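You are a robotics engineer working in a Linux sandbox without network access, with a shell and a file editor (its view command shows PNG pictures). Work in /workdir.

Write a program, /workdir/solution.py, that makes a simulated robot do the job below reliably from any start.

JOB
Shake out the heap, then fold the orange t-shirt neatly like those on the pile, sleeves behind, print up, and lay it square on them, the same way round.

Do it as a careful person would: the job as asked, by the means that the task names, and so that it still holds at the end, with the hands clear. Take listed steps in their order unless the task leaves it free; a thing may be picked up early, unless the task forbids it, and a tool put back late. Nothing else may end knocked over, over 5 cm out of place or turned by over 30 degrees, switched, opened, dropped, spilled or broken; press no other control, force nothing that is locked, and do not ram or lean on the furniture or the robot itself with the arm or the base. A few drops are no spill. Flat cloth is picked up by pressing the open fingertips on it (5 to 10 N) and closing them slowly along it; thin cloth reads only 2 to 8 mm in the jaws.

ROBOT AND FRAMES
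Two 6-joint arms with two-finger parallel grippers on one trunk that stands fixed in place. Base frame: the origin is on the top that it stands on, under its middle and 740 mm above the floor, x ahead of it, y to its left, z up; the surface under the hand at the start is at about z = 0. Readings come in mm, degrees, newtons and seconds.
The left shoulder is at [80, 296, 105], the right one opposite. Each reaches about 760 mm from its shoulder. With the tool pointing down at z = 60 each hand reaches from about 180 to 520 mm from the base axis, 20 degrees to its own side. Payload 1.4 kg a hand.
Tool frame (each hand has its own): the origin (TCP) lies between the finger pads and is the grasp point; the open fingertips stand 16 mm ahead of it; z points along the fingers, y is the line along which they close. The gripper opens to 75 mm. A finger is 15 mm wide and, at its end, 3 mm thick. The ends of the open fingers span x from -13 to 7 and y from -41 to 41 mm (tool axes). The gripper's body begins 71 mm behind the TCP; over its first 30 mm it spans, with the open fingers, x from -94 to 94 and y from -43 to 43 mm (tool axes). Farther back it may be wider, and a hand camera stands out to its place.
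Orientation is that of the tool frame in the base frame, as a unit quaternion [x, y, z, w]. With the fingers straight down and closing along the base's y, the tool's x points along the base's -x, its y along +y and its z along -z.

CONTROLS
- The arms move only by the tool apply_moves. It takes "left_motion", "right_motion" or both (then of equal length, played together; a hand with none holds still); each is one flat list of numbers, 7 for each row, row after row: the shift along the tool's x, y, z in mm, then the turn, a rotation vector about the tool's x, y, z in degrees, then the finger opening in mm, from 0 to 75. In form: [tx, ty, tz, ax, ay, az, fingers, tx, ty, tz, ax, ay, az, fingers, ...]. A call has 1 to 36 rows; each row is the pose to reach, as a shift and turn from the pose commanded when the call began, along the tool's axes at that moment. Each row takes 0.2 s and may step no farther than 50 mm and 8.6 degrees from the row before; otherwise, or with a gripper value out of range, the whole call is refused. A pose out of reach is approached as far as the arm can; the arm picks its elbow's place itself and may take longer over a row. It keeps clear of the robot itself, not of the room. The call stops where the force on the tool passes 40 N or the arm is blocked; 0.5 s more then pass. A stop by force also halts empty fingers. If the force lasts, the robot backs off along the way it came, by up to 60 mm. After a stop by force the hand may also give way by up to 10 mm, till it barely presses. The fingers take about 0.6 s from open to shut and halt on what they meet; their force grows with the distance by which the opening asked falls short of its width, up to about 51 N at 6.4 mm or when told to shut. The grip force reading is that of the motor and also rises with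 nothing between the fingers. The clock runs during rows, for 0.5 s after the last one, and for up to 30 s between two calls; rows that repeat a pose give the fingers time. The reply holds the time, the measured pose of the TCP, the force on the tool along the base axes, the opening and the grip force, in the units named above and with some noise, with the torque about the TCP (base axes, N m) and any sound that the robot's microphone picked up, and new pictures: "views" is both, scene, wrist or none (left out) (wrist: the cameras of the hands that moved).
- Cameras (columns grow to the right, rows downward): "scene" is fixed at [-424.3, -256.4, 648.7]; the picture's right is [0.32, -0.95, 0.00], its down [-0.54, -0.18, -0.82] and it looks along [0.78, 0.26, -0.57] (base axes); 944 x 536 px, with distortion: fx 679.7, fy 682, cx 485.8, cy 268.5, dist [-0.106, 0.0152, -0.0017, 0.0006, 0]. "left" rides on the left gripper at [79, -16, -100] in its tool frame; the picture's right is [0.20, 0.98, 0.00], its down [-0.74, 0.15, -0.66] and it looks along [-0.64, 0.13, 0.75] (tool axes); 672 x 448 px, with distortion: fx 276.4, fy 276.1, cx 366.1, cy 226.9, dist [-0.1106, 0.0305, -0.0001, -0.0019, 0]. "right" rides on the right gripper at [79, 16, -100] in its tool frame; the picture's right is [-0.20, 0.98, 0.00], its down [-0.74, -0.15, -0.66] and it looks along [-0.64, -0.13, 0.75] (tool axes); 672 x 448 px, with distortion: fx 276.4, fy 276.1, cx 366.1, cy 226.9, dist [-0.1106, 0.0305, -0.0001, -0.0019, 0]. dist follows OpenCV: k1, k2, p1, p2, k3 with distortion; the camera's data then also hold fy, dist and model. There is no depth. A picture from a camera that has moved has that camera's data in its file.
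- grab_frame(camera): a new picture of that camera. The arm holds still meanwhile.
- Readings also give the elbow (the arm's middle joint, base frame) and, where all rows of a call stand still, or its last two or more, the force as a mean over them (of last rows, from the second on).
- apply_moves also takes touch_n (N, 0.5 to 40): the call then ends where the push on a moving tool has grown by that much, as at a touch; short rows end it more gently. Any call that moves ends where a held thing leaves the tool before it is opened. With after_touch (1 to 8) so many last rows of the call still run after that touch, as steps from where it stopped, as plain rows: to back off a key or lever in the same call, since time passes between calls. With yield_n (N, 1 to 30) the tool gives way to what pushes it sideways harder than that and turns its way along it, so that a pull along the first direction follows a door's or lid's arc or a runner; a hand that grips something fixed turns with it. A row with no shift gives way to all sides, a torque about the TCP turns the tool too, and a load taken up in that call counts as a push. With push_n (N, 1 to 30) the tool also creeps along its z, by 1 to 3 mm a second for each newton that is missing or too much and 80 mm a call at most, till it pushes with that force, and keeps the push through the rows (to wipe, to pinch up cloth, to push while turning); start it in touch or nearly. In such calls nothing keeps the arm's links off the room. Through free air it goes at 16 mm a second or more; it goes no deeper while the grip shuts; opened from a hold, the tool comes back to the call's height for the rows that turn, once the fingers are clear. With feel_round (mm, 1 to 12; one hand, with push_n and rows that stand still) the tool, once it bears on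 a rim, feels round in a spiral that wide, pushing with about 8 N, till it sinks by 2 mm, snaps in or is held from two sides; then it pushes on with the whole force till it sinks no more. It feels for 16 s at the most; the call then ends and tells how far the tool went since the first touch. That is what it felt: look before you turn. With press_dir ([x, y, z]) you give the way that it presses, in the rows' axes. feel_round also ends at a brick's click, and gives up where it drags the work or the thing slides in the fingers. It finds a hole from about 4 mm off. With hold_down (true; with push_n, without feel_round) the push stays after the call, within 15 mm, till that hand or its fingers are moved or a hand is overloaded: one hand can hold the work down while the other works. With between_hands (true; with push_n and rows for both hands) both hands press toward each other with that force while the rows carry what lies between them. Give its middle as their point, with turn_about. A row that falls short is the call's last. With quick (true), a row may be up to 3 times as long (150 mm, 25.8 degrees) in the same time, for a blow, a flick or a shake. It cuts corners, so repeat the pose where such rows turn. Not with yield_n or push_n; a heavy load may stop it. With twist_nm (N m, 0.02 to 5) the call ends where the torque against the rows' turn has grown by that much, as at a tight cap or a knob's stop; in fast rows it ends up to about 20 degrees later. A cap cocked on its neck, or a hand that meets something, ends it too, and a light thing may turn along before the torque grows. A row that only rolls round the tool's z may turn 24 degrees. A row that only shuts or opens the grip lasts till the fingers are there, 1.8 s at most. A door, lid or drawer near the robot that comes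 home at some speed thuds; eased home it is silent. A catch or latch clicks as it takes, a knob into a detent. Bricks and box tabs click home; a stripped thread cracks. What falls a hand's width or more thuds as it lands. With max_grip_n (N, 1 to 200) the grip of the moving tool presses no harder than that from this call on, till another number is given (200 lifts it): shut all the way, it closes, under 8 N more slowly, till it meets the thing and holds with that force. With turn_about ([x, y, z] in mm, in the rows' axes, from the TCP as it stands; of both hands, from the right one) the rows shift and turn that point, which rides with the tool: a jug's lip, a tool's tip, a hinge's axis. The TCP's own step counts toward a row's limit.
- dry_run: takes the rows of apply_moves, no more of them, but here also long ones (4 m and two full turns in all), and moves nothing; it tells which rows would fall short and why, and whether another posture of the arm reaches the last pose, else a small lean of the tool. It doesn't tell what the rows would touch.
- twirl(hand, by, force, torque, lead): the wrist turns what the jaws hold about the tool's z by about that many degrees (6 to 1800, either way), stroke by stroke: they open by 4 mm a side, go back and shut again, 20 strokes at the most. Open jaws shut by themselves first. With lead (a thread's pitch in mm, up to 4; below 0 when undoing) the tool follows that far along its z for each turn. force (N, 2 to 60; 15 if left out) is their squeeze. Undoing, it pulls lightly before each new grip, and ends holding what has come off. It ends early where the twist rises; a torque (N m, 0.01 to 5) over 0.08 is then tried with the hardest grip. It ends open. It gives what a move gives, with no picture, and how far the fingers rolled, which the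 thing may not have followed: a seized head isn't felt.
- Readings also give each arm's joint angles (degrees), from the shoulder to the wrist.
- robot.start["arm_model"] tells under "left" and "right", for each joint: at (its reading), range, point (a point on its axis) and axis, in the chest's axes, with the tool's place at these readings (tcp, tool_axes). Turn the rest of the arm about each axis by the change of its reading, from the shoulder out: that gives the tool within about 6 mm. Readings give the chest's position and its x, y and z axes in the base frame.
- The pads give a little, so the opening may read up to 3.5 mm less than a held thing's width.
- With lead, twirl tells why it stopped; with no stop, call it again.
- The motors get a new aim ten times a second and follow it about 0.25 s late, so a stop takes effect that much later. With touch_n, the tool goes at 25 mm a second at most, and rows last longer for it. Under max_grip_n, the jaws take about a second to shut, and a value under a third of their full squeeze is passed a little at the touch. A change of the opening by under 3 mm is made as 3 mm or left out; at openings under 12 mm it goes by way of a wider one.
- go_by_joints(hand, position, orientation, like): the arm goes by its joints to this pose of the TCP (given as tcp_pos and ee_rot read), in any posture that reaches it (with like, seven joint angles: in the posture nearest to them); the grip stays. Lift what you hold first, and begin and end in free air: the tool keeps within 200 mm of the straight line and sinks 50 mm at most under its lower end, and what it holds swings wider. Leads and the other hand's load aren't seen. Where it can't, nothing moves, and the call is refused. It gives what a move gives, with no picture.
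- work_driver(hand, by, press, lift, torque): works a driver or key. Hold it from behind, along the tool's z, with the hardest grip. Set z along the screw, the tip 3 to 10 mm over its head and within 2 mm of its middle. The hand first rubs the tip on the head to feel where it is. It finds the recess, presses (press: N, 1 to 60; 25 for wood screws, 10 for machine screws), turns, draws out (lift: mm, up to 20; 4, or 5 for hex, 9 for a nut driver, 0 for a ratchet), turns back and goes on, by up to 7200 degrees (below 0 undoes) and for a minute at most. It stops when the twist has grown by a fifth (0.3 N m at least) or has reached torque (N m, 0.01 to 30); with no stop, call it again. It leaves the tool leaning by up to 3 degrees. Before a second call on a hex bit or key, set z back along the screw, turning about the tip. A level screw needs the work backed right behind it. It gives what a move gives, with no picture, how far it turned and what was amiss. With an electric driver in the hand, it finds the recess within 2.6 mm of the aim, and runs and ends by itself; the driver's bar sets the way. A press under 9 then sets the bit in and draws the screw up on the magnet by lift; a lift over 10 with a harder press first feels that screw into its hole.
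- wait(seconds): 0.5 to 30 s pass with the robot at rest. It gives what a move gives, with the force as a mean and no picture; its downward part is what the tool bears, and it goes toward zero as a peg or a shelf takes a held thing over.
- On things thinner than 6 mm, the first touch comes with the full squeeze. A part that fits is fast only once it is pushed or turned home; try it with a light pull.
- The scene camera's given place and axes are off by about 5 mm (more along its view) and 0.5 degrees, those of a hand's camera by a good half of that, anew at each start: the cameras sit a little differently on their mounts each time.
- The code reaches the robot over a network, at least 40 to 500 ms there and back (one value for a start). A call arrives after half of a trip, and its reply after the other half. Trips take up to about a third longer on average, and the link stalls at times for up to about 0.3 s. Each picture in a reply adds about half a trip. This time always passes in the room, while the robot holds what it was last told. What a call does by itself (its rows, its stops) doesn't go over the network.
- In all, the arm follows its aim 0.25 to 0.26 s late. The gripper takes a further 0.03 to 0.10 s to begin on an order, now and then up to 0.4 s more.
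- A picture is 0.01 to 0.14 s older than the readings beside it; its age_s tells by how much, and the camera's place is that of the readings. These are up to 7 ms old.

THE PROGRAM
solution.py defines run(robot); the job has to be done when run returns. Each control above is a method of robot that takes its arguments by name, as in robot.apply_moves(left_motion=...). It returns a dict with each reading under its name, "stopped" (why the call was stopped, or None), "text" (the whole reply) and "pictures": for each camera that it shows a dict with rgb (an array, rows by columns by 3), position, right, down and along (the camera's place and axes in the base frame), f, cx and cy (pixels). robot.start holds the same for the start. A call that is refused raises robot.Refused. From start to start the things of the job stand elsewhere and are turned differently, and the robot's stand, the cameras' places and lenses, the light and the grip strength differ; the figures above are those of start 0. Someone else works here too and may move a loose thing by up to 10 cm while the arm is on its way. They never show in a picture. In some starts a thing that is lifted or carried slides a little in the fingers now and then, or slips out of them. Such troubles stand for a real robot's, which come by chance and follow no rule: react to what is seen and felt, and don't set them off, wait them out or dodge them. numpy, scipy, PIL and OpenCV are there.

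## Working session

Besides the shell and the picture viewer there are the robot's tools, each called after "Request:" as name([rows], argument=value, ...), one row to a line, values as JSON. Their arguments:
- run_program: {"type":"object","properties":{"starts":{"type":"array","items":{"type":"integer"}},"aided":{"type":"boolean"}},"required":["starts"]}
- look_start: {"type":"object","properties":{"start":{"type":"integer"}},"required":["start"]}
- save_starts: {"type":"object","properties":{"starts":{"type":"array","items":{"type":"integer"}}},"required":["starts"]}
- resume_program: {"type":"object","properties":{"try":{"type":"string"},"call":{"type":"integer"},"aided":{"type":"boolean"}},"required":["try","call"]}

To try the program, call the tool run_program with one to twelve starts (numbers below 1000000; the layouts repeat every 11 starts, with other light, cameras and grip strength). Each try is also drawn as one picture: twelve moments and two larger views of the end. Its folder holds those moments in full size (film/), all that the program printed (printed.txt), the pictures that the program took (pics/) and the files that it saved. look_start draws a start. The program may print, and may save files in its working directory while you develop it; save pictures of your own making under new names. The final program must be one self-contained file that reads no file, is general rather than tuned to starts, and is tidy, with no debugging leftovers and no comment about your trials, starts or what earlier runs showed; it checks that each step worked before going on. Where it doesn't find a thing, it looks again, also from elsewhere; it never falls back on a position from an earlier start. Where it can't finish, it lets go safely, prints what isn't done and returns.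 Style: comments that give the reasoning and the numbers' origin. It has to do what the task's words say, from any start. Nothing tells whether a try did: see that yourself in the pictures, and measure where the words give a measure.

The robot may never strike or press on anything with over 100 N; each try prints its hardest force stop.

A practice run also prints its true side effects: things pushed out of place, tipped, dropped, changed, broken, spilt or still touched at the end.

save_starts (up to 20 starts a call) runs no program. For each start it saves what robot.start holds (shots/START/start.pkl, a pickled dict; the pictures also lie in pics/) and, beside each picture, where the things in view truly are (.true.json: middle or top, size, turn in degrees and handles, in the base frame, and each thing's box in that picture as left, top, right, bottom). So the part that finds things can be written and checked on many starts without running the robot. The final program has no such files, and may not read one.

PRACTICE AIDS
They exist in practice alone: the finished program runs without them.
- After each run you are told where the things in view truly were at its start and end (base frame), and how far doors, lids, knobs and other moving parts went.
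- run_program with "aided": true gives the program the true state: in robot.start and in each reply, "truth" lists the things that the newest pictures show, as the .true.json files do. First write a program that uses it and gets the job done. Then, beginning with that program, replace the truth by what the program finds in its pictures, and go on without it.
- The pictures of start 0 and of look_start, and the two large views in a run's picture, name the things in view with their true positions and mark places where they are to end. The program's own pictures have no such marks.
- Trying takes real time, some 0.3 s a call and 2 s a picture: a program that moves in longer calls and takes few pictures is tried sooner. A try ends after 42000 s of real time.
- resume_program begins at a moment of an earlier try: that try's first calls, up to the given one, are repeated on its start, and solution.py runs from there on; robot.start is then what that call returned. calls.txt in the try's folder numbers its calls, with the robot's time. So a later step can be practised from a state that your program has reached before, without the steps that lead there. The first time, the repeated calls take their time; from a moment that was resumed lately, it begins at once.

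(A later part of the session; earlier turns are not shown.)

```bash
cd /workdir; cat src/d_hands.py
```

```text
# ---------------------------------------------------------------- handling cloth

# Joint postures; the arms mirror each other, so one list does for both.
SURVEY = np.array([7.0, -20, 97, 83, 46, 102])      # camera 440 mm over the table's middle, looking down
PARKED = np.array([-2.0, -30, 100, 82, 90, 0])      # out of the other arm's way


class Hands(Mover):
    """Looks at cloth, pinches it, and carries it."""

    def __init__(self, robot):
        super().__init__(robot)
        self.middle = 0.0           # y of the middle of the work place
        self.wood = {}              # the table's colour, by camera

    def picture(self, camera, data=None):
        data = data or self.grab(camera)
        hand = camera if camera in HANDS else None
        p = Picture(data, hand, self.joints(hand) if hand else None)
        if hand:
            tcp, axes, _ = self.arms[hand].true_pose(p.q)
            p.place, p.axes = self.arms[hand].lens(tcp[0], axes[0])
        balls = [self.arms[h].balls(self.joints(h))[:9 if h == hand else None] for h in HANDS]
        p.free, p.wood = unhidden(p, np.vstack(balls + [self.room.fixed[:4]])), self.wood.get(camera)
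        return p

    def grab(self, camera):
        reply = self.robot.grab_frame(camera=camera)
        self.reply = {**self.reply, **reply}
        return reply["pictures"][camera]

    def go(self, *steps, **options):
        """A move that is to run to its end. Where the robot won't follow, the rest is planned more cautiously."""
        why = self.move(*steps, **options)
        for self.room.caution in (8.0, 20.0):
            if why == "out of reach":
                self.anchor()
                why = self.move({key: value for step in steps for key, value in step.items()})
        self.room.caution = 0.0
        if why:
            raise Trouble("a move was cut short: " + why)

    def natural(self, h, xy, z, yaw=None):
        """An easy pose at this place: leaning away from the arm's base the more the higher it is.

        With `yaw` the hand rolls, as far as it can, to close square to that heading."""
        outward = heading(np.asarray(xy) - self.arms[h].base)
        roll = 0.0 if yaw is None else np.clip(outward - yaw, -108, 108)
        return xyz(xy, z), tool(outward, np.interp(z, [80, 380, 540], [0, 50, 85])) @ turn([0, 0, roll])

    def yaw(self, h):
        """The hand's heading, square to its closing line, counted on from the arm's own without a wrap."""
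        arm = self.arms[h]
        outward = heading(arm.tip()[:2] - arm.base)
        return outward + wrap(heading(arm.orientation()[:, 1]) - 90 - outward)

    def travel(self, goal, grip):
        """Takes empty hands to these postures: together, or one after the other where that keeps them apart."""
        def crowding(steps):
            q, worst = {h: self.arms[h].q for h in HANDS}, 0.0
            for step in steps:
                path = {h: np.linspace(q[h], step.get(h, q[h]), 12) for h in HANDS}
                read = {h: self.arms[h].read_pose(path[h])[2] for h in HANDS}
                worst += sum(self.arms[h].crowding(path[h], self.arms[h].true_pose(path[h])[2], read[h], read[OTHER[h]]).max(1).sum()
                             for h in HANDS)
                q = {**q, **step}
            return worst + 20 * len(steps)

        orders = [[goal]] + [[{h: goal[h]}, goal] for h in goal] + [[{OTHER[h]: PARKED}, {h: goal[h]}, goal] for h in goal]
        self.go(*[{**step, "grip": grip} for step in min(orders, key=crowding)])

    def look_at(self, h, target, height=340.0, offset=(0, 0)):
        """A picture of the target from about so high over it, and so far to the side."""
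        arm = self.arms[h]
        lens_at = arm.lens_at + arm.mount_shift
        ray = turn(arm.mount_turn) @ arm.lens_axes @ unit([0, -0.42, 1.0])      # clear of the hand's own fingers

        def task(tcp, axes):
            place = tcp + axes @ lens_at
            return np.hstack([300 * (axes @ ray - unit(target - place)), (place - target - xyz(offset, height)) * [0.3, 0.3, 0.5]])

        outward = heading(target[:2] - arm.base)
        found = [self.solve({h: task}, {h: np.array([-SIDE[h] * outward, -20, 100, 80, 90, roll]), OTHER[h]: PARKED})
                 for roll in (-90, 0, 90)]
        self.travel(min(found, key=lambda f: f[1])[0], OPEN)
        self.robot.wait(seconds=0.5)
        return self.picture(h)

    def survey(self, z=3.0):
        """The shirt as both hands see it from above, with further looks at what is hidden from there."""
        self.travel(dict.fromkeys(HANDS, SURVEY), OPEN)
        self.robot.wait(seconds=0.5)
        pictures = [self.picture(h) for h in HANDS]
        for _ in range(2):
            sight = Sight(pictures, self.room, z)
            hidden = sight.unseen[sight.unseen[:, 0] > 90]          # nearer than that, no hand can pinch anyway
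            if len(hidden) < 8:
                break
            spot = hidden[np.linalg.norm(hidden - sight.centre, axis=1).argmin()]
            pictures.append(self.look_at("left" if spot[1] > 0 else "right", xyz(spot, 0)))
        self.anchor()
        return Sight(pictures, self.room, z)

    def pinch_postures(self, grasps, turning=0.0):
        """The best postures for {hand: (spot, heading along which it closes)}, and their cost.

        Of a hand's two ways round, that one is preferred which leaves room for `turning` afterwards."""
        choices = []
        for h, (spot, closing) in grasps.items():
            yaw = heading(spot - self.arms[h].base)
            rolls = [roll for roll in wrap(closing + np.array([90, 270]) - yaw) if abs(roll) < 130]
            choices.append([(h, reach(xyz(spot, 0), tool(yaw + roll), (1.5, 0.2, 0.4)),
                             np.array([-SIDE[h] * yaw, 5, 115, 50, 90, np.clip(SIDE[h] * roll, -110, 110)]),
                             0.01 * (yaw + roll + turning + 35 * SIDE[h]) ** 2) for roll in rolls])
        found = []
        for choice in itertools.product(*choices):
            q, cost = self.solve({h: task for h, task, _, _ in choice},
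                                 {**dict.fromkeys(HANDS, PARKED), **{h: seed for h, _, seed, _ in choice}})
            found.append((cost + sum(twist for _, _, _, twist in choice), q, cost))
        return min(found, key=lambda f: f[0])[1:]

    def raised(self, h, z, q=None):
        """The hand's pose with its fingertips at another height."""
        arm = self.arms[h]
        return xyz(arm.tip(q), z), arm.orientation(q)

    def shut(self, hands, poses, opening):
        """Closes the jaws in a second, while the hands follow poses(share closed, extra depth)."""
        # Rows that only shut the grip wait for the fingers, so the push is varied a little from row to row.
        # Cloth that slips along a closing finger is reported as lost, which ends the call: then go on closing.
        for _ in range(4):
            done = 1 - max(self.arms[h].grip for h in hands) / opening
            shares = [share for share in (0.17, 0.34, 0.51, 0.68, 1.0) if share > done + 0.05 or share == 1]
            rows = [{**poses(share, 2.5 * (k % 2)), "grip": opening * (1 - share)} for k, share in enumerate(shares, 1)]
            if not self.move(poses(done, 0), *rows, {**poses(1, 0), "rows": 2}):
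                return
        raise Trouble("the fingers could not close on the cloth")

    def pinch(self, grasps, opening=40.0, hover=60.0, turning=0.0, toward=None):
        """Presses the open fingertips on the cloth with 7 N (the arm gives 1 mm a newton) and closes them.

        With `toward`, the finger on that side stays in its place, so that the cloth there isn't drawn."""
        q, cost = self.pinch_postures(grasps, turning)
        if cost > 900:
            raise Trouble("the hands can't get at the cloth there")
        self.travel(self.postures({h: self.raised(h, hover, q[h]) for h in grasps}, q), opening)
        self.go({**{h: self.raised(h, 14, q[h]) for h in grasps}, "pace": 0.6},
                {**{h: self.raised(h, -4, q[h]) for h in grasps}, "rows": 2})
        level = {h: self.arms[h].tip(self.joints(h))[2] for h in grasps}
        slide = {h: np.zeros(2) if toward is None else direction(closing) * np.sign(direction(closing) @ toward) * opening / 2
                 for h, (_, closing) in grasps.items()}
        self.shut(grasps, lambda share, more: {
            h: (xyz(self.arms[h].tip(q[h])[:2] + share * slide[h], level[h] - 7 - more), self.arms[h].orientation(q[h]))
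            for h in grasps}, opening)
        if not all(self.holds(h) for h in grasps):
            self.release(list(grasps))
            raise Missed("a pinch took no cloth")

    def scoop(self, h, edge, inward, tilt, bite, opening, floor=0.0):
        """Takes a folded edge: the lower finger slides under it and the upper one comes down on it."""
        axes = turn(tilt * np.cross(xyz(inward, 0), [0, 0, 1])) @ tool(heading(inward) - 90)
        across = axes[:, 1]             # from the lower finger to the upper one

        def pose(depth, z, gap):
            return xyz(edge + depth * inward, z) + (gap / 2 + 2) * across, axes

        outward = heading(edge - self.arms[h].base)
        near = {OTHER[h]: PARKED, h: np.array([-SIDE[h] * outward, 5, 115, 50, 90, SIDE[h] * wrap(heading(inward) - 90 - outward)])}
        self.travel(self.postures({h: pose(-14, floor + 70, opening)}, near), opening)
        self.go({h: pose(-14, floor + 12, opening), "pace": 0.6}, {h: pose(-14, floor - 3, opening), "rows": 2})
        level = self.arms[h].tip(self.joints(h))[2] - pose(0, 0, opening)[0][2]
        self.go({h: pose(bite, level - 4, opening), "rows": 4})
        self.shut([h], lambda share, more: {h: pose(bite, level - 3 - more, opening * (1 - share))}, opening)

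    def holds(self, h):
        """Empty jaws read 0, and one doubled layer reads 2 mm."""
        return self.reply[h + "_opening"] > 0.7

    def check_hold(self, hands):
        for h in hands:
            if not self.holds(h):
                raise Trouble("the %s hand holds no cloth" % h)

    def release(self, hands, opening=30.0, away=(0, 0), height=70.0):
        tips = {h: self.arms[h].tip() for h in hands}
        self.go({**{h: self.raised(h, tips[h][2] + 7) for h in hands}, "grip": opening, "rows": 3},
                {**{h: (xyz(tips[h][:2] + away, tips[h][2] + height), self.arms[h].orientation()) for h in hands}, "pace": 0.7})

    def shake(self, hands, times=2, drop=100.0):
        top = {h: self.arms[h].q for h in hands}
        low = self.postures({h: self.raised(h, self.arms[h].tip()[2] - drop) for h in hands},
                            {h: self.arms[h].q for h in HANDS})
        self.go(*[{h: low[h] for h in hands}, top] * times, {**top, "rows": 2}, quick=True)

    def trail(self, h, x=255.0):
        """Lets the shirt hang from one hand, shakes it, and trails it out along the table."""
        side, (*here, z), y = SIDE[h], self.arms[h].tip(), self.middle
        self.go({h: self.natural(h, here, max(z, 130))}, {h: self.natural(h, np.add(here, [x, y]) / 2, max(z, 350))},
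                {h: self.natural(h, (x, y), 510)})
        self.check_hold([h])
        self.shake([h])
        self.check_hold([h])
        self.go({h: self.natural(h, (x, y - side * 170), 410)}, {h: self.natural(h, (x, y + side * 30), 170)},
                {h: self.natural(h, (x, y + side * 215), 20)})
        self.check_hold([h])
        self.release([h])


class Line:
    """The stretch of cloth between the two hands; they turn with it, so that it isn't twisted."""

    def __init__(self, hands):
        self.hands = hands
        left, right = (hands.arms[h].tip()[:2] for h in HANDS)
        self.centre, self.span = (left + right) / 2, np.linalg.norm(left - right)
        self.heading = 90 + wrap(heading(left - right) - 90)
        self.skew = {h: hands.yaw(h) - self.heading for h in HANDS}

    def at(self, centre, z, along=90.0, span=None):
        half = (span or self.span) / 2 * direction(along)
        return {h: self.hands.natural(h, np.asarray(centre) + SIDE[h] * half, z, along + self.skew[h]) for h in HANDS}

    def hang(self, x, z, longest):
        """Lifts the line, turns it parallel to the wall, and draws it taut."""
        hands, goal = self.hands, np.array([x, self.hands.middle])
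        self.span = min(self.span, longest) - 20
        hands.go({h: hands.raised(h, 45) for h in HANDS},
                 self.at(0.7 * self.centre + 0.3 * goal, 0.55 * z, 0.7 * self.heading + 27), self.at(goal, z))
        hands.check_hold(HANDS)
        hands.move(self.at(goal, z, span=longest), touch_n=4.0)
        self.span = np.linalg.norm(np.subtract(*[hands.arms[h].tip(hands.joints(h)) for h in HANDS])) - 4
        hands.go(self.at(goal, z))
        hands.check_hold(HANDS)

    def lay(self, path, y=0.0):
        """Takes the line through these points (x, z), with a pause for the swing at the first, and lets go."""
        steps = [{**self.at((x, self.hands.middle + y), z), "pace": 0.7} for x, z in path]
        self.hands.go(steps[0], {**steps[0], "rows": 2}, *steps[1:])
        self.hands.check_hold(HANDS)
        self.hands.release(HANDS)
```

```bash
cd /workdir; cat src/e_spread.py src/f_pile.py dev/base.py dev/harness.py dev/mk.sh
```

```text
# ---------------------------------------------------------------- shaking out

# The shirt, measured lying flat (mm): its body's width, and from the collar's tips to the print's middle.
BODY, PRINT_DOWN = 280.0, 126.0


class Flat:
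    """What is seen of the hem, and of the yoke at the other end if the shirt lies open."""

    def __init__(self, sight):
        self.sight = sight
        self.hem, self.down, self.width, self.hem_misfit = sight.hem(widths=(240, 305))
        self.open = self.face_up = False
        if self.hem_misfit > 4.6 or sight.area < 72000:
            return
        # Either shoulder may be tucked under. A flat yoke fits to 2 or 3 mm, a crumpled one to 4 or more.
        self.top, self.up, misfit = min((sight.yoke(-self.down, YOKE[side * YOKE[:, 1] <= 70]) for side in (1, -1)),
                                        key=lambda fit: fit[2])
        emblem, area = sight.emblem()
        # The whole print covers 4000 mm2; a pleat may hide much of it.
        self.face_up = area > 500 and np.linalg.norm(self.top - PRINT_DOWN * self.up - emblem) < 45
        self.open = misfit < 3.7 and (self.top - self.hem) @ self.up > 270 and (self.face_up or area <= 500)
        log('  flat: yoke %.1f print %.0f up %s length %.0f' % (misfit, area, self.face_up, (self.top - self.hem) @ self.up))

    def at_shoulder(self, across):
        """A place to pinch on the shoulder, so far to the left of the collar's middle."""
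        start = self.top - 100 * self.up + across * left_of(self.up)
        return self.sight.border(start, self.up) - 20 * self.up

    def at_hem(self, across):
        """A place to pinch on the hem, so far to the same side.

        It is measured from the nearer side edge; but an edge along the wall was held, and may be folded."""
        left = -left_of(self.down)
        side = -np.sign(left[0]) if abs(left[0]) > 0.7 else np.sign(across)
        aside = np.clip(side * (self.width - BODY) / 2 + across, 12 - self.width / 2, self.width / 2 - 12)
        return self.sight.border(self.hem - 45 * self.down + aside * left, self.down) - 18 * self.down


class Spreader(Hands):
    """Gets from a heap to a shirt that lies flat and print up."""

    bite = 17.0         # how far from the outline a corner is pinched

    def best_grasps(self, grasps, turning=0.0):
        """The grasps, with either hand turned a little where it can't otherwise get there."""
        found = []
        for turns in sorted(itertools.product((0, 35, -35), repeat=len(grasps)), key=np.count_nonzero):
            tried = {h: (spot, closing + t) for (h, (spot, closing)), t in zip(grasps.items(), turns)}
            found.append((self.pinch_postures(tried, turning)[1] + 50 * np.count_nonzero(turns), tried))
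            if found[-1][0] < 150:
                break
        return min(found, key=lambda f: f[0])

    def within_reach(self, spot):
        """The nearest place that is clear of the mast and of the wall."""
        return np.array([np.clip(spot[0], 100, self.room.far - 42), spot[1]])

    def corner_grasp(self, sight, corner):
        way = sight.inward(corner)
        return self.within_reach(corner + self.bite * way), heading(way) + 90

    def pair(self, grasps):
        return dict(zip(HANDS, sorted(grasps, key=lambda g: -g[0][1])))

    def shake_by_one(self, sight, point):
        """Hangs the shirt from the outline's point nearest to this one that a hand can take, and trails it out."""
        for corner in [point] + sorted(sight.outline[::12], key=lambda p: np.linalg.norm(p - point)):
            for h in sorted(HANDS, key=lambda h: -SIDE[h] * (corner[1] - self.middle)):
                cost, grasp = self.best_grasps({h: self.corner_grasp(sight, corner)})
                if cost < 200 and sight.grid.read(sight.depth, grasp[h][0][None]) > 4:
                    show(sight, 'trail', [grasp[h][0]], spy=self.robot)
                    self.pinch(grasp, hover=90)
                    self.trail(h)
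                    return h
        raise Trouble("no hand can get at the shirt")

    def spread_by(self, sight, corners):
        """Draws the shirt taut between two corners and lays it down with the rest trailing toward the wall."""
        grasps = self.best_grasps(self.pair([self.corner_grasp(sight, c) for c in corners]))[1]
        show(sight, 'spread', [g[0] for g in grasps.values()], spy=self.robot)
        self.pinch(grasps)
        line = Line(self)
        line.hang(290, 370, 445)
        log('span', line.span)
        x, far = np.interp(line.span, [260, 440], [135, 185]), self.room.far - 50       # a long line has to clear the arms' feet
        line.lay([(far, 370), (far, 300), (x + 10, 90), (x, 14)])

    def lay_lengthwise(self, sight, grasps):
        """Hangs the shirt by one end and lays it away from the robot.

        It is longer than the table is deep, so a pleat below the print takes up the rest."""
        grasps = self.best_grasps(self.pair(grasps))[1]
        show(sight, 'hem', [g[0] for g in grasps.values()], spy=self.robot)
        self.pinch(grasps, opening=36)
        line, length = Line(self), 365.0
        line.hang(280, length + 35, BODY + 5)
        log('span', line.span)
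        self.shake(HANDS, 1)
        near, far = 122.0, self.room.far - 62
        back = (length - 5 - (far - near)) / 2          # the pleat is three layers thick
        turn_at = near + 0.6 * length
        line.lay([(near, length), (near + 60, length - 60), (turn_at, 0.4 * length),
                  (turn_at - back, 0.4 * length - back), (far, 10)])

    def lay_crosswise(self, flat, across):
        """Hangs the shirt by a line along it, and lays it away from the robot with its collar to the left.

        A line to the right of its middle (seen from above, the collar ahead) keeps the same face up, and
        what lies beyond the line gets folded under. A line to the left turns the shirt over."""
        closing, turning = heading(flat.up) + 90, wrap(90 - heading(flat.up))
        grasps = {"left": (self.within_reach(flat.at_shoulder(across)), closing),
                  "right": (self.within_reach(flat.at_hem(across)), closing)}
        cost, grasps = self.best_grasps(grasps, turning)
        show(flat.sight, 'side%d' % across, [g[0] for g in grasps.values()], [flat.top + YOKE @ [flat.up, left_of(flat.up)]], spy=self.robot); log('cost', cost)
        self.pinch(grasps, opening=34 if abs(across) < 110 else 28, turning=turning)
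        line, depth = Line(self), BODY / 2 + abs(across)
        line.hang(260, depth + 110, 362)
        log('span', line.span)
        self.shake(HANDS, 1, 60)
        far = self.room.far - 58
        near = max(far - depth - 10, 160.0)
        line.lay([(near, depth + 75), (near, depth + 5), (far, 10)], 25)

    def trailing_corners(self, sight, spread):
        """Two corners to go on with, and whether they look like the ends of a hem.

        They are those on the wall's side. Where only one trails after a spread, or a sleeve does,
        the other is that end of the spread line which is farther from it."""
        x, y = sight.outline.T
        ends = [sight.corner(side * y - 1000 * (x > x.min() + 110)) for side in (1, -1)]
        start = max(x.max() - 130, max(ends[0][0], ends[1][0]) + 35 if spread else 0)
        if x.max() < start + 25:
            return None, False
        corners = [sight.corner(sight.outline @ unit([1.2, side]) - 1000 * (x < start)) for side in (1, -1)]
        gap = np.linalg.norm(corners[0] - corners[1])
        # A trailing sleeve leaves a notch at the armpit; the hem's end has none.
        trailing = sight.outline[x > start].astype(np.float32)
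        notch = max(cv2.pointPolygonTest(cv2.convexHull(trailing), tuple(map(float, p)), True) for p in trailing)
        log('  notch %.0f gap %.0f' % (notch, gap), 100 * sight.fill(corners))
        if 235 < gap < 310 and notch < 17 and abs(corners[0][0] - corners[1][0]) < 95:
            return corners, True
        if np.ptp(x) > 255 and gap > 150:
            return corners, False
        tip = max(corners, key=lambda corner: corner[0])
        return [tip, max(ends, key=lambda end: np.linalg.norm(end - tip))], False

    def shake_out(self, sight, rounds=24):
        """Hanging from any point, a shirt's lowest point is a corner; held by two corners it shows others.

        That leads from corner to corner to the hem, by which the whole shirt can be laid flat."""
        done, tail = [], None           # the steps since the shirt last hung from one hand, and the side it trailed to
        for _ in range(rounds):
            flat, ends, last = Flat(sight), sight.ends(), done[-1] if done else None
            length = np.linalg.norm(ends[0] - ends[1])
            corners, hem_like = self.trailing_corners(sight, last == "spread") if last in ("spread", "lengthwise", "crosswise") else (None, False)
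            log('  after', last, 'hem %.1f W %.0f area %.0f ends %.0f' % (flat.hem_misfit, flat.width, sight.area, length), hem_like)
            if flat.open and flat.face_up:
                return flat
            fresh = done[-2:] != ["lengthwise"] * 2 and done.count("lengthwise") < 4
            if time.time() - T0 > LIMIT:
                break
            try:
                if flat.open and done.count("crosswise") < 3:
                    self.lay_crosswise(flat, 128)
                    done.append("crosswise")
                elif flat.hem_misfit < (3.6 if last in (None, "trail") else 4.6) and sight.area > 50000 and fresh:
                    self.lay_lengthwise(sight, [(self.within_reach(flat.at_hem(a)), heading(flat.down)) for a in (118, -118)])
                    done.append("lengthwise")
                elif hem_like and fresh:
                    self.lay_lengthwise(sight, [self.corner_grasp(sight, c) for c in corners])
                    done.append("lengthwise")
                elif corners and done.count("spread") < 5 or last == "trail" and length > (385 if len(done) == 1 else 340):
                    self.spread_by(sight, corners or ends)
                    done.append("spread")
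                else:
                    merit = SIDE[tail] * sight.outline[:, 1] if last == "trail" else np.linalg.norm(sight.outline - sight.centre, axis=1)
                    tail = OTHER[self.shake_by_one(sight, sight.corner(merit))]
                    done = done + ["trail"] if last == "trail" else ["trail"]
                self.bite = Spreader.bite
            except Missed:
                log('MISSED')
                self.bite += 9
                if self.bite > 40:
                    done, self.bite = [], Spreader.bite
            except Trouble as trouble:
                log('TROUBLE', trouble)
                tail = self.put_down()
                done = ["trail"] if tail else []
            sight = self.survey()
        raise Trouble("the shirt could not be laid flat")

    def put_down(self):
        """Lays down whatever the hands still hold. Returns the side to which it trails from one hand, if it does."""
        self.anchor()
        holding = [h for h in HANDS if self.arms[h].grip == 0 and self.holds(h)]
        idle = [h for h in HANDS if h not in holding]
        if idle:
            self.move({**{h: self.raised(h, max(self.arms[h].tip()[2], 80)) for h in idle}, "grip": 30.0})
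        if len(holding) == 1:
            self.move({idle[0]: PARKED, "grip": OPEN})
            try:
                self.trail(holding[0])
                return idle[0]
            except Trouble:
                self.anchor()
        if holding:
            self.move({h: self.natural(h, (240, self.middle + SIDE[h] * 130), 40) for h in holding})
            self.release(holding)
        return None


# ---------------------------------------------------------------- the pile

PILE_TOP = 41.0             # two folded shirts, from the parallax of their top
TURN_RADIUS = 260.0         # two fingertips 80 mm apart steer a pile this wide down to a radius of about 130 mm


def along_arcs(pose, side, length, bend):
    """Where pushes take a pose (x, y, heading): `side` is their course from its heading, `bend` their turn."""
    chord = length * np.sinc(bend / 360.0)
    course = np.radians(pose[..., 2] + side + bend / 2)
    return np.stack([pose[..., 0] + chord * np.cos(course), pose[..., 1] + chord * np.sin(course), pose[..., 2] + bend], -1)


class Pusher(Spreader):
    """Finds the pile, and slides it over the table with the open fingertips against its lowest shirt."""

    def inspect(self, spot, z, colour):
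        """A close look from above at a folded shirt, from more sides where a part of its outline is hidden."""
        pictures = []
        for offset in ((40, 0), (-50, 30), (0, -60)):
            h = "left" if spot[1] > 0 else "right"
            pictures.append(self.look_at(h, xyz(spot, z), 340, offset))
            grid = Grid((spot[0] - 260, spot[0] + 260), (spot[1] - 260, spot[1] + 260), 2.0)
            sight = Sight(pictures, self.room, z, grid, colour)
            if len(pictures) > 1 and len(sight.unseen) < 25:
                break
            spot = sight.centre
        self.anchor()
        return sight

    def find_pile(self, guess, up=None):
        """The pile's top; where it is not at the guessed place, the whole table is searched."""
        places = np.linspace(self.room.right + 220, self.room.left - 220, 4)
        for spot in ([] if guess is None else [guess]) + [np.array([220.0, y]) for y in places]:
            try:
                sight = self.inspect(spot, PILE_TOP - 5, blueness)
                if np.linalg.norm(sight.centre - spot) > 70:
                    sight = self.inspect(sight.centre, PILE_TOP - 5, blueness)
            except Trouble:
                self.anchor()
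                continue
            box = Box(sight, up)
            show(sight, 'pile', [box.centre + 80 * box.up], [box.corners()], spy=self.robot, grid=Grid((spot[0] - 200, spot[0] + 200), (spot[1] - 280, spot[1] + 280), 1.0), z=36)
            log('pile', box.centre, '%.0f' % heading(box.up), box.size, '%.2f' % box.fill, [(t['name'][7:11], t['centre'][:2], t['yaw'] + 90) for t in self.reply.get('truth', []) if 'folded' in t['name']])
            if box.fill > 0.85 and 140 < box.size.min() and box.size.max() < 240:
                return box
        raise Trouble("the pile is not to be seen")

    def pile_crowding(self, poses, half, keep_off):
        """By how much the pile, at its worst pose, comes too near the robot, the table's ends or these points."""
        up = direction(poses[:, 2]).T
        reach_x, reach_y = np.abs(up) @ half, np.abs(up) @ half[::-1]
        misses = [poses[:, 0] + reach_x + 12 - self.room.far, poses[:, 1] + reach_y - self.room.left,
                  self.room.right - poses[:, 1] + reach_y, reach_x - poses[:, 0] - 60]
        feet = [[x, side * y] for x in (20, 100) for y in range(200, 401, 40) for side in (1, -1)]
        points = np.vstack([feet, [[115, 300], [115, -300], [55, 0], [40, 40], [40, -40]], keep_off])[:, None] - poses[:, :2]
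        local = np.abs(np.stack([(points * up).sum(-1), (points * left_of(up)).sum(-1)], -1))
        return max(np.max(misses), (half + 6 - local).min(-1).max(), 0.0)

    def push_postures(self, pose, half, side, length, bend):
        """The hand and the postures for one push, from 16 mm short of the pile on, and their cost."""
        shares = np.linspace(0, 1, 2 + int(length / 60))
        poses = along_arcs(pose, side, shares * length, shares * bend)
        poses = np.vstack([along_arcs(pose, side, -16.0, 0.0), poses])
        behind, found = half[side // 90 % 2] + 7, []
        # The fingers lean toward the pile, so that only their tips touch it; their backs slope by 20 degrees.
        for h, (face, lean) in itertools.product(HANDS, ((180, -25), (0, 45))):
            tips = poses[:, :2] - behind * direction(poses[:, 2] + side).T
            outward = heading(tips[0] - self.arms[h].base)
            roll = wrap(poses[0, 2] + side + face - outward)
            if abs(roll) > 135 or np.linalg.norm(tips - self.arms[h].base, axis=1).max() > 560:
                continue
            q, path, worst = {OTHER[h]: PARKED, h: np.array([-SIDE[h] * outward, 5, 115, 50, 90, np.clip(SIDE[h] * roll, -110, 110)])}, [], 0.0
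            for tip, course in zip(tips, poses[:, 2] + side):
                axes = tool(course + face, lean)
                upright = tool(course + face, lean + (25 if lean < 0 else -25))

                def task(tcp, now):
                    # The tips lie level and square to the course; the lean may go, but only down to upright.
                    across = now[:, :, 1] @ np.array([xyz(direction(course), 0), [0, 0, 1]]).T
                    return np.hstack([reach(xyz(tip, 7), axes, (0, 0.15, 0))(tcp, now), 200 * across,
                                      np.maximum(turn_between(upright, now)[:, 1:2] * np.sign(lean), 0)])

                q, cost = self.solve({h: task}, q)
                path, worst = path + [q], max(worst, cost)
            found.append((worst, h, path))
        return min(found, key=lambda f: f[0], default=(np.inf, None, None))

    def plan_push(self, pose, half, goal, slack, keep_off):
        """The first of the best two pushes that take the pile to the goal; `slack` weighs x, y and heading."""
        moves = np.array([(side, length, share * min(np.degrees(length / TURN_RADIUS), 32)) for side in range(0, 360, 90)
                          for length in range(10, 440, 10) for share in np.linspace(-1, 1, 7)])
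        effort = 0.6 + moves[:, 1] / 400 + (moves[:, 2] / 30) ** 2
        firsts = along_arcs(pose, *moves.T)
        shares = np.linspace(0, 1, 9)

        def crowding(start, move):
            poses = along_arcs(start, move[0], shares * move[1], shares * move[2])
            # The pushing hand's body stands 94 mm back from its fingertips and 43 mm to each side.
            ahead = direction(poses[:, 2] + move[0])
            body = poses[:, 0] - (half[int(move[0]) // 90 % 2] + 117) * ahead[0] + 43 * np.abs(ahead[1])
            return max(self.pile_crowding(poses, half, keep_off), body.max() + 10 - self.room.far)

        allowed = self.pile_crowding(pose[None], half, keep_off) + 1
        free = [i for i in range(len(moves)) if crowding(pose, moves[i]) <= allowed]
        ends = np.concatenate([firsts[free, None], along_arcs(firsts[free, None], *moves.T)], 1)
        costs = (((ends - goal) / slack) ** 2).sum(-1) + effort[free, None] + np.r_[0, effort]
        tried = {}

        def postures(start, move):
            key = (move[0], *np.round(np.r_[start, move[1:]] / [25, 25, 8, 30, 8]))         # near pushes fare alike
            if key not in tried:
                tried[key] = self.push_postures(start, half, int(move[0]), *move[1:])[0]
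            return tried[key] < 120

        for i, j in zip(*np.unravel_index(np.argsort(costs, axis=None)[:20000], costs.shape)):
            first, second = moves[free[i]], moves[j - 1] if j else None
            if second is not None and crowding(firsts[free[i]], second) > allowed or len(tried) > 90:
                continue
            if postures(pose, first) and (second is None or postures(firsts[free[i]], second)):
                log('  push plan', first, second, '%.1f' % costs[i, j], len(tried))
                return first
        raise Trouble("no hand can slide the pile to its place")

    def slide(self, pose, half, goal, slack, locate, keep_off=np.zeros((0, 2))):
        """Slides the pile to the goal, push by push; locate(expected pose) looks where it has got to."""
        for _ in range(8):
            goal = np.array([*goal[:2], pose[2] + wrap(goal[2] - pose[2])])
            if np.linalg.norm((pose - goal) / slack) < 1.5:
                return pose
            side, length, bend = self.plan_push(pose, half, goal, slack, keep_off)
            cost, h, path = self.push_postures(pose, half, int(side), length, bend)
            log('  push', h, '%.0f' % cost, 'expect', along_arcs(pose, side, length, bend))
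            self.travel(self.postures({h: self.raised(h, 110, path[0][h])}, path[0]), OPEN)
            self.go({h: path[0][h], "straight": True, "pace": 0.6}, {h: path[0][h], "rows": 2})
            self.go(*[{h: q[h], "straight": True, "pace": 0.35} for q in path[1:]])
            hanging(self, self.robot, 'push')
            back = self.arms[h].tip()[:2] - 22 * direction(pose[2] + side + bend)
            self.go(*[{h: (xyz(back, z), self.arms[h].orientation()), "pace": 0.6} for z in (12, 110)])
            pose = locate(along_arcs(pose, side, length, bend))
        raise Trouble("the pile could not be slid to its place")
def hanging(w, spy, tag):
    cv2.imwrite('h%02d_%s.jpg' % (COUNT[0], tag), w.grab('scene')['rgb'][..., ::-1])
def begin(spy):
    w = Pusher(spy)
    pics = [w.picture(c, spy.start['pictures'][c]) for c in ('left', 'right', 'scene')]
    for q in ([22, -8, 92, 84, 90, -60], [-5, -14, 102, 64, 90, 50], SURVEY):
        w.go({h: np.array(q, float) for h in HANDS}, {'hold': HANDS, 'rows': 2})
        pics += [w.picture(h) for h in HANDS]
    pics.append(w.picture('scene'))
    for c in ('left', 'right', 'scene'):
        own = [p for p in pics if (p.hand or 'scene') == c]; w.wood[c] = wood_colour(own)
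        for p in own: p.wood = w.wood[c]
    n = calibrate(pics, w.arms); measure_room(pics, w.room)
    log('calib', n, w.room.far, w.room.left, w.room.right, w.wood)
    save_state(w); w.calib = pics
    with open('calib.pkl', 'wb') as f: pickle.dump([dict(p.__dict__, rgb=cv2.imencode('.png', p.rgb)[1], free=cv2.imencode('.png', p.free)[1]) for p in pics], f)
    return w, Sight(pics[-3:-1], w.room, 10)
def again(w, z, fn):
    for k in range(3):
        try: return fn(w.survey(z))
        except Missed: log('MISSED')
    raise Trouble('missed thrice')


# ================================================================ development harness
import os, pickle, time, traceback, re
START = int(re.search(r'start(\d+)', os.getcwd()).group(1)) if re.search(r'start(\d+)', os.getcwd()) else -1
T0 = time.time()
np.set_printoptions(suppress=True, linewidth=170, precision=1)
def log(*a):
    with open('log.txt', 'a') as f: print(*a, file=f)
class Spy:
    def __init__(s, robot): s.r, s.start, s.Refused, s.n, s.truth = robot, robot.start, robot.Refused, 0, None
    def __getattr__(s, name):
        def call(**kw):
            r = getattr(s.r, name)(**kw); s.n += 1
            if name != 'grab_frame':
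                rows = max([len(kw.get(h + '_motion', ())) // 7 for h in HANDS])
                log('#%d %s %d rows t=%.1f wall=%.0f %s' % (s.n, name[:5], rows, r.get('time', -1), time.time() - T0, r.get('stopped') or ''),
                    *['| %s %s F%s o%.1f g%.0f' % (h[0], np.round(r[h + '_tcp_pos']), np.round(r[h + '_ft_force']), r[h + '_opening'], r[h + '_grip_force']) for h in HANDS if h + '_motion' in kw],
                    *[k for k in r if ' hand ' in k or 'sound' in k or 'heard' in k])
            for t in (r.get("truth") or [] if name == "grab_frame" else []):
                if 'orange' in t['name']:
                    s.truth = t
                    log('#%d   truth' % s.n, {k: t[k] for k in t if k in ('own_corners', 'neck', 'lies_open', 'top_z', 'size', 'yaw')})
            return r
        return call
def mosaic(sight, z=3):
    pts = sight.grid.at(z); acc = 0; ws = 1e-6
    for p in sight.pictures:
        w = (p.sample(p.free, pts) > 0) * (p.place[2] / np.linalg.norm(pts - p.place, axis=-1)) ** 12
        acc = acc + w[..., None] * p.sample(p.rgb, pts); ws = ws + w
    return np.ascontiguousarray((acc / ws[..., None]).astype(np.uint8)[..., ::-1])
COUNT = [0]
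def show(sight, tag, marks=(), lines=(), spy=None, grid=None, z=3):
    COUNT[0] += 1
    big = Sight.__new__(Sight); big.grid = grid or Grid((0, 470), (-330, 330), 1.0); big.pictures = sight.pictures
    im = mosaic(big, z); px = lambda p: tuple(int(round(v)) for v in big.grid.to_cell(np.asarray(p)[:2])[::-1])
    for p in sight.outline[::4]: cv2.circle(im, px(p), 0, (0, 255, 0))
    for m in marks: cv2.circle(im, px(m), 5, (255, 0, 0), 2)
    for l in lines: cv2.polylines(im, [np.array([px(p) for p in l])], True, (255, 255, 0), 1)
    if spy and spy.truth and 'own_corners' in spy.truth:
        for n, c in zip(('h', 'h', 's', 's', 'n'), spy.truth['own_corners'] + [spy.truth['neck']]):
            cv2.putText(im, n, np.add(px(c), (-4, 4)), 0, .5, (255, 255, 255), 1)
    cv2.imwrite('v%02d_%s.jpg' % (COUNT[0], tag), im)
    with open('v%02d.pkl' % COUNT[0], 'wb') as f:
        pickle.dump([dict(p.__dict__, rgb=cv2.imencode('.png', p.rgb)[1], free=cv2.imencode('.png', p.free)[1]) for p in sight.pictures], f)
    log('  view', COUNT[0], tag, 'call', spy.n if spy else '', 'area %.0f unseen %d' % (sight.area, len(sight.unseen)))
def save_state(w):
    with open('/workdir/dev/state/%d.pkl' % START, 'wb') as f:
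        pickle.dump((w.room.__dict__, {h: {k: v for k, v in w.arms[h].__dict__.items() if k != 'room'} for h in HANDS}, w.wood), f)
def resume(cls, spy):
    w = cls.__new__(cls); w.robot, w.reply, w.room = spy, spy.start, Room()
    room, arms, *more = pickle.load(open('/workdir/dev/state/%d.pkl' % START, 'rb')); w.room.__dict__.update(room); w.arms = {}; w.middle = 0.0
    w.wood = more[0] if more else {(p['hand'] or 'scene'): p['wood'] for p in pickle.load(open('/workdir/runs/017_start%d/calib.pkl' % START, 'rb'))}
    for h in HANDS:
        a = w.arms[h] = Arm.__new__(Arm); a.__dict__.update(arms[h]); a.room = w.room
    w.adrift = set(HANDS); w.anchor()
    for h in HANDS:
        w.arms[h].grip = OPEN if w.reply[h + '_opening'] > 15 else 0.0
    return w
def run(robot):
    try: experiment(Spy(robot))
    except Exception:
        log(traceback.format_exc()); print(traceback.format_exc().splitlines()[-1][-120:])
#!/bin/bash
# mk.sh experiment-file [extra src files]
cd /workdir
( echo 'import os; os.environ["OPENBLAS_NUM_THREADS"]="1"; os.environ["OMP_NUM_THREADS"]="1"'; cat src/[a-z]_*.py ${@:2} dev/harness.py $1 ) > solution.py; python3 -m py_compile solution.py && wc -l solution.py
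```

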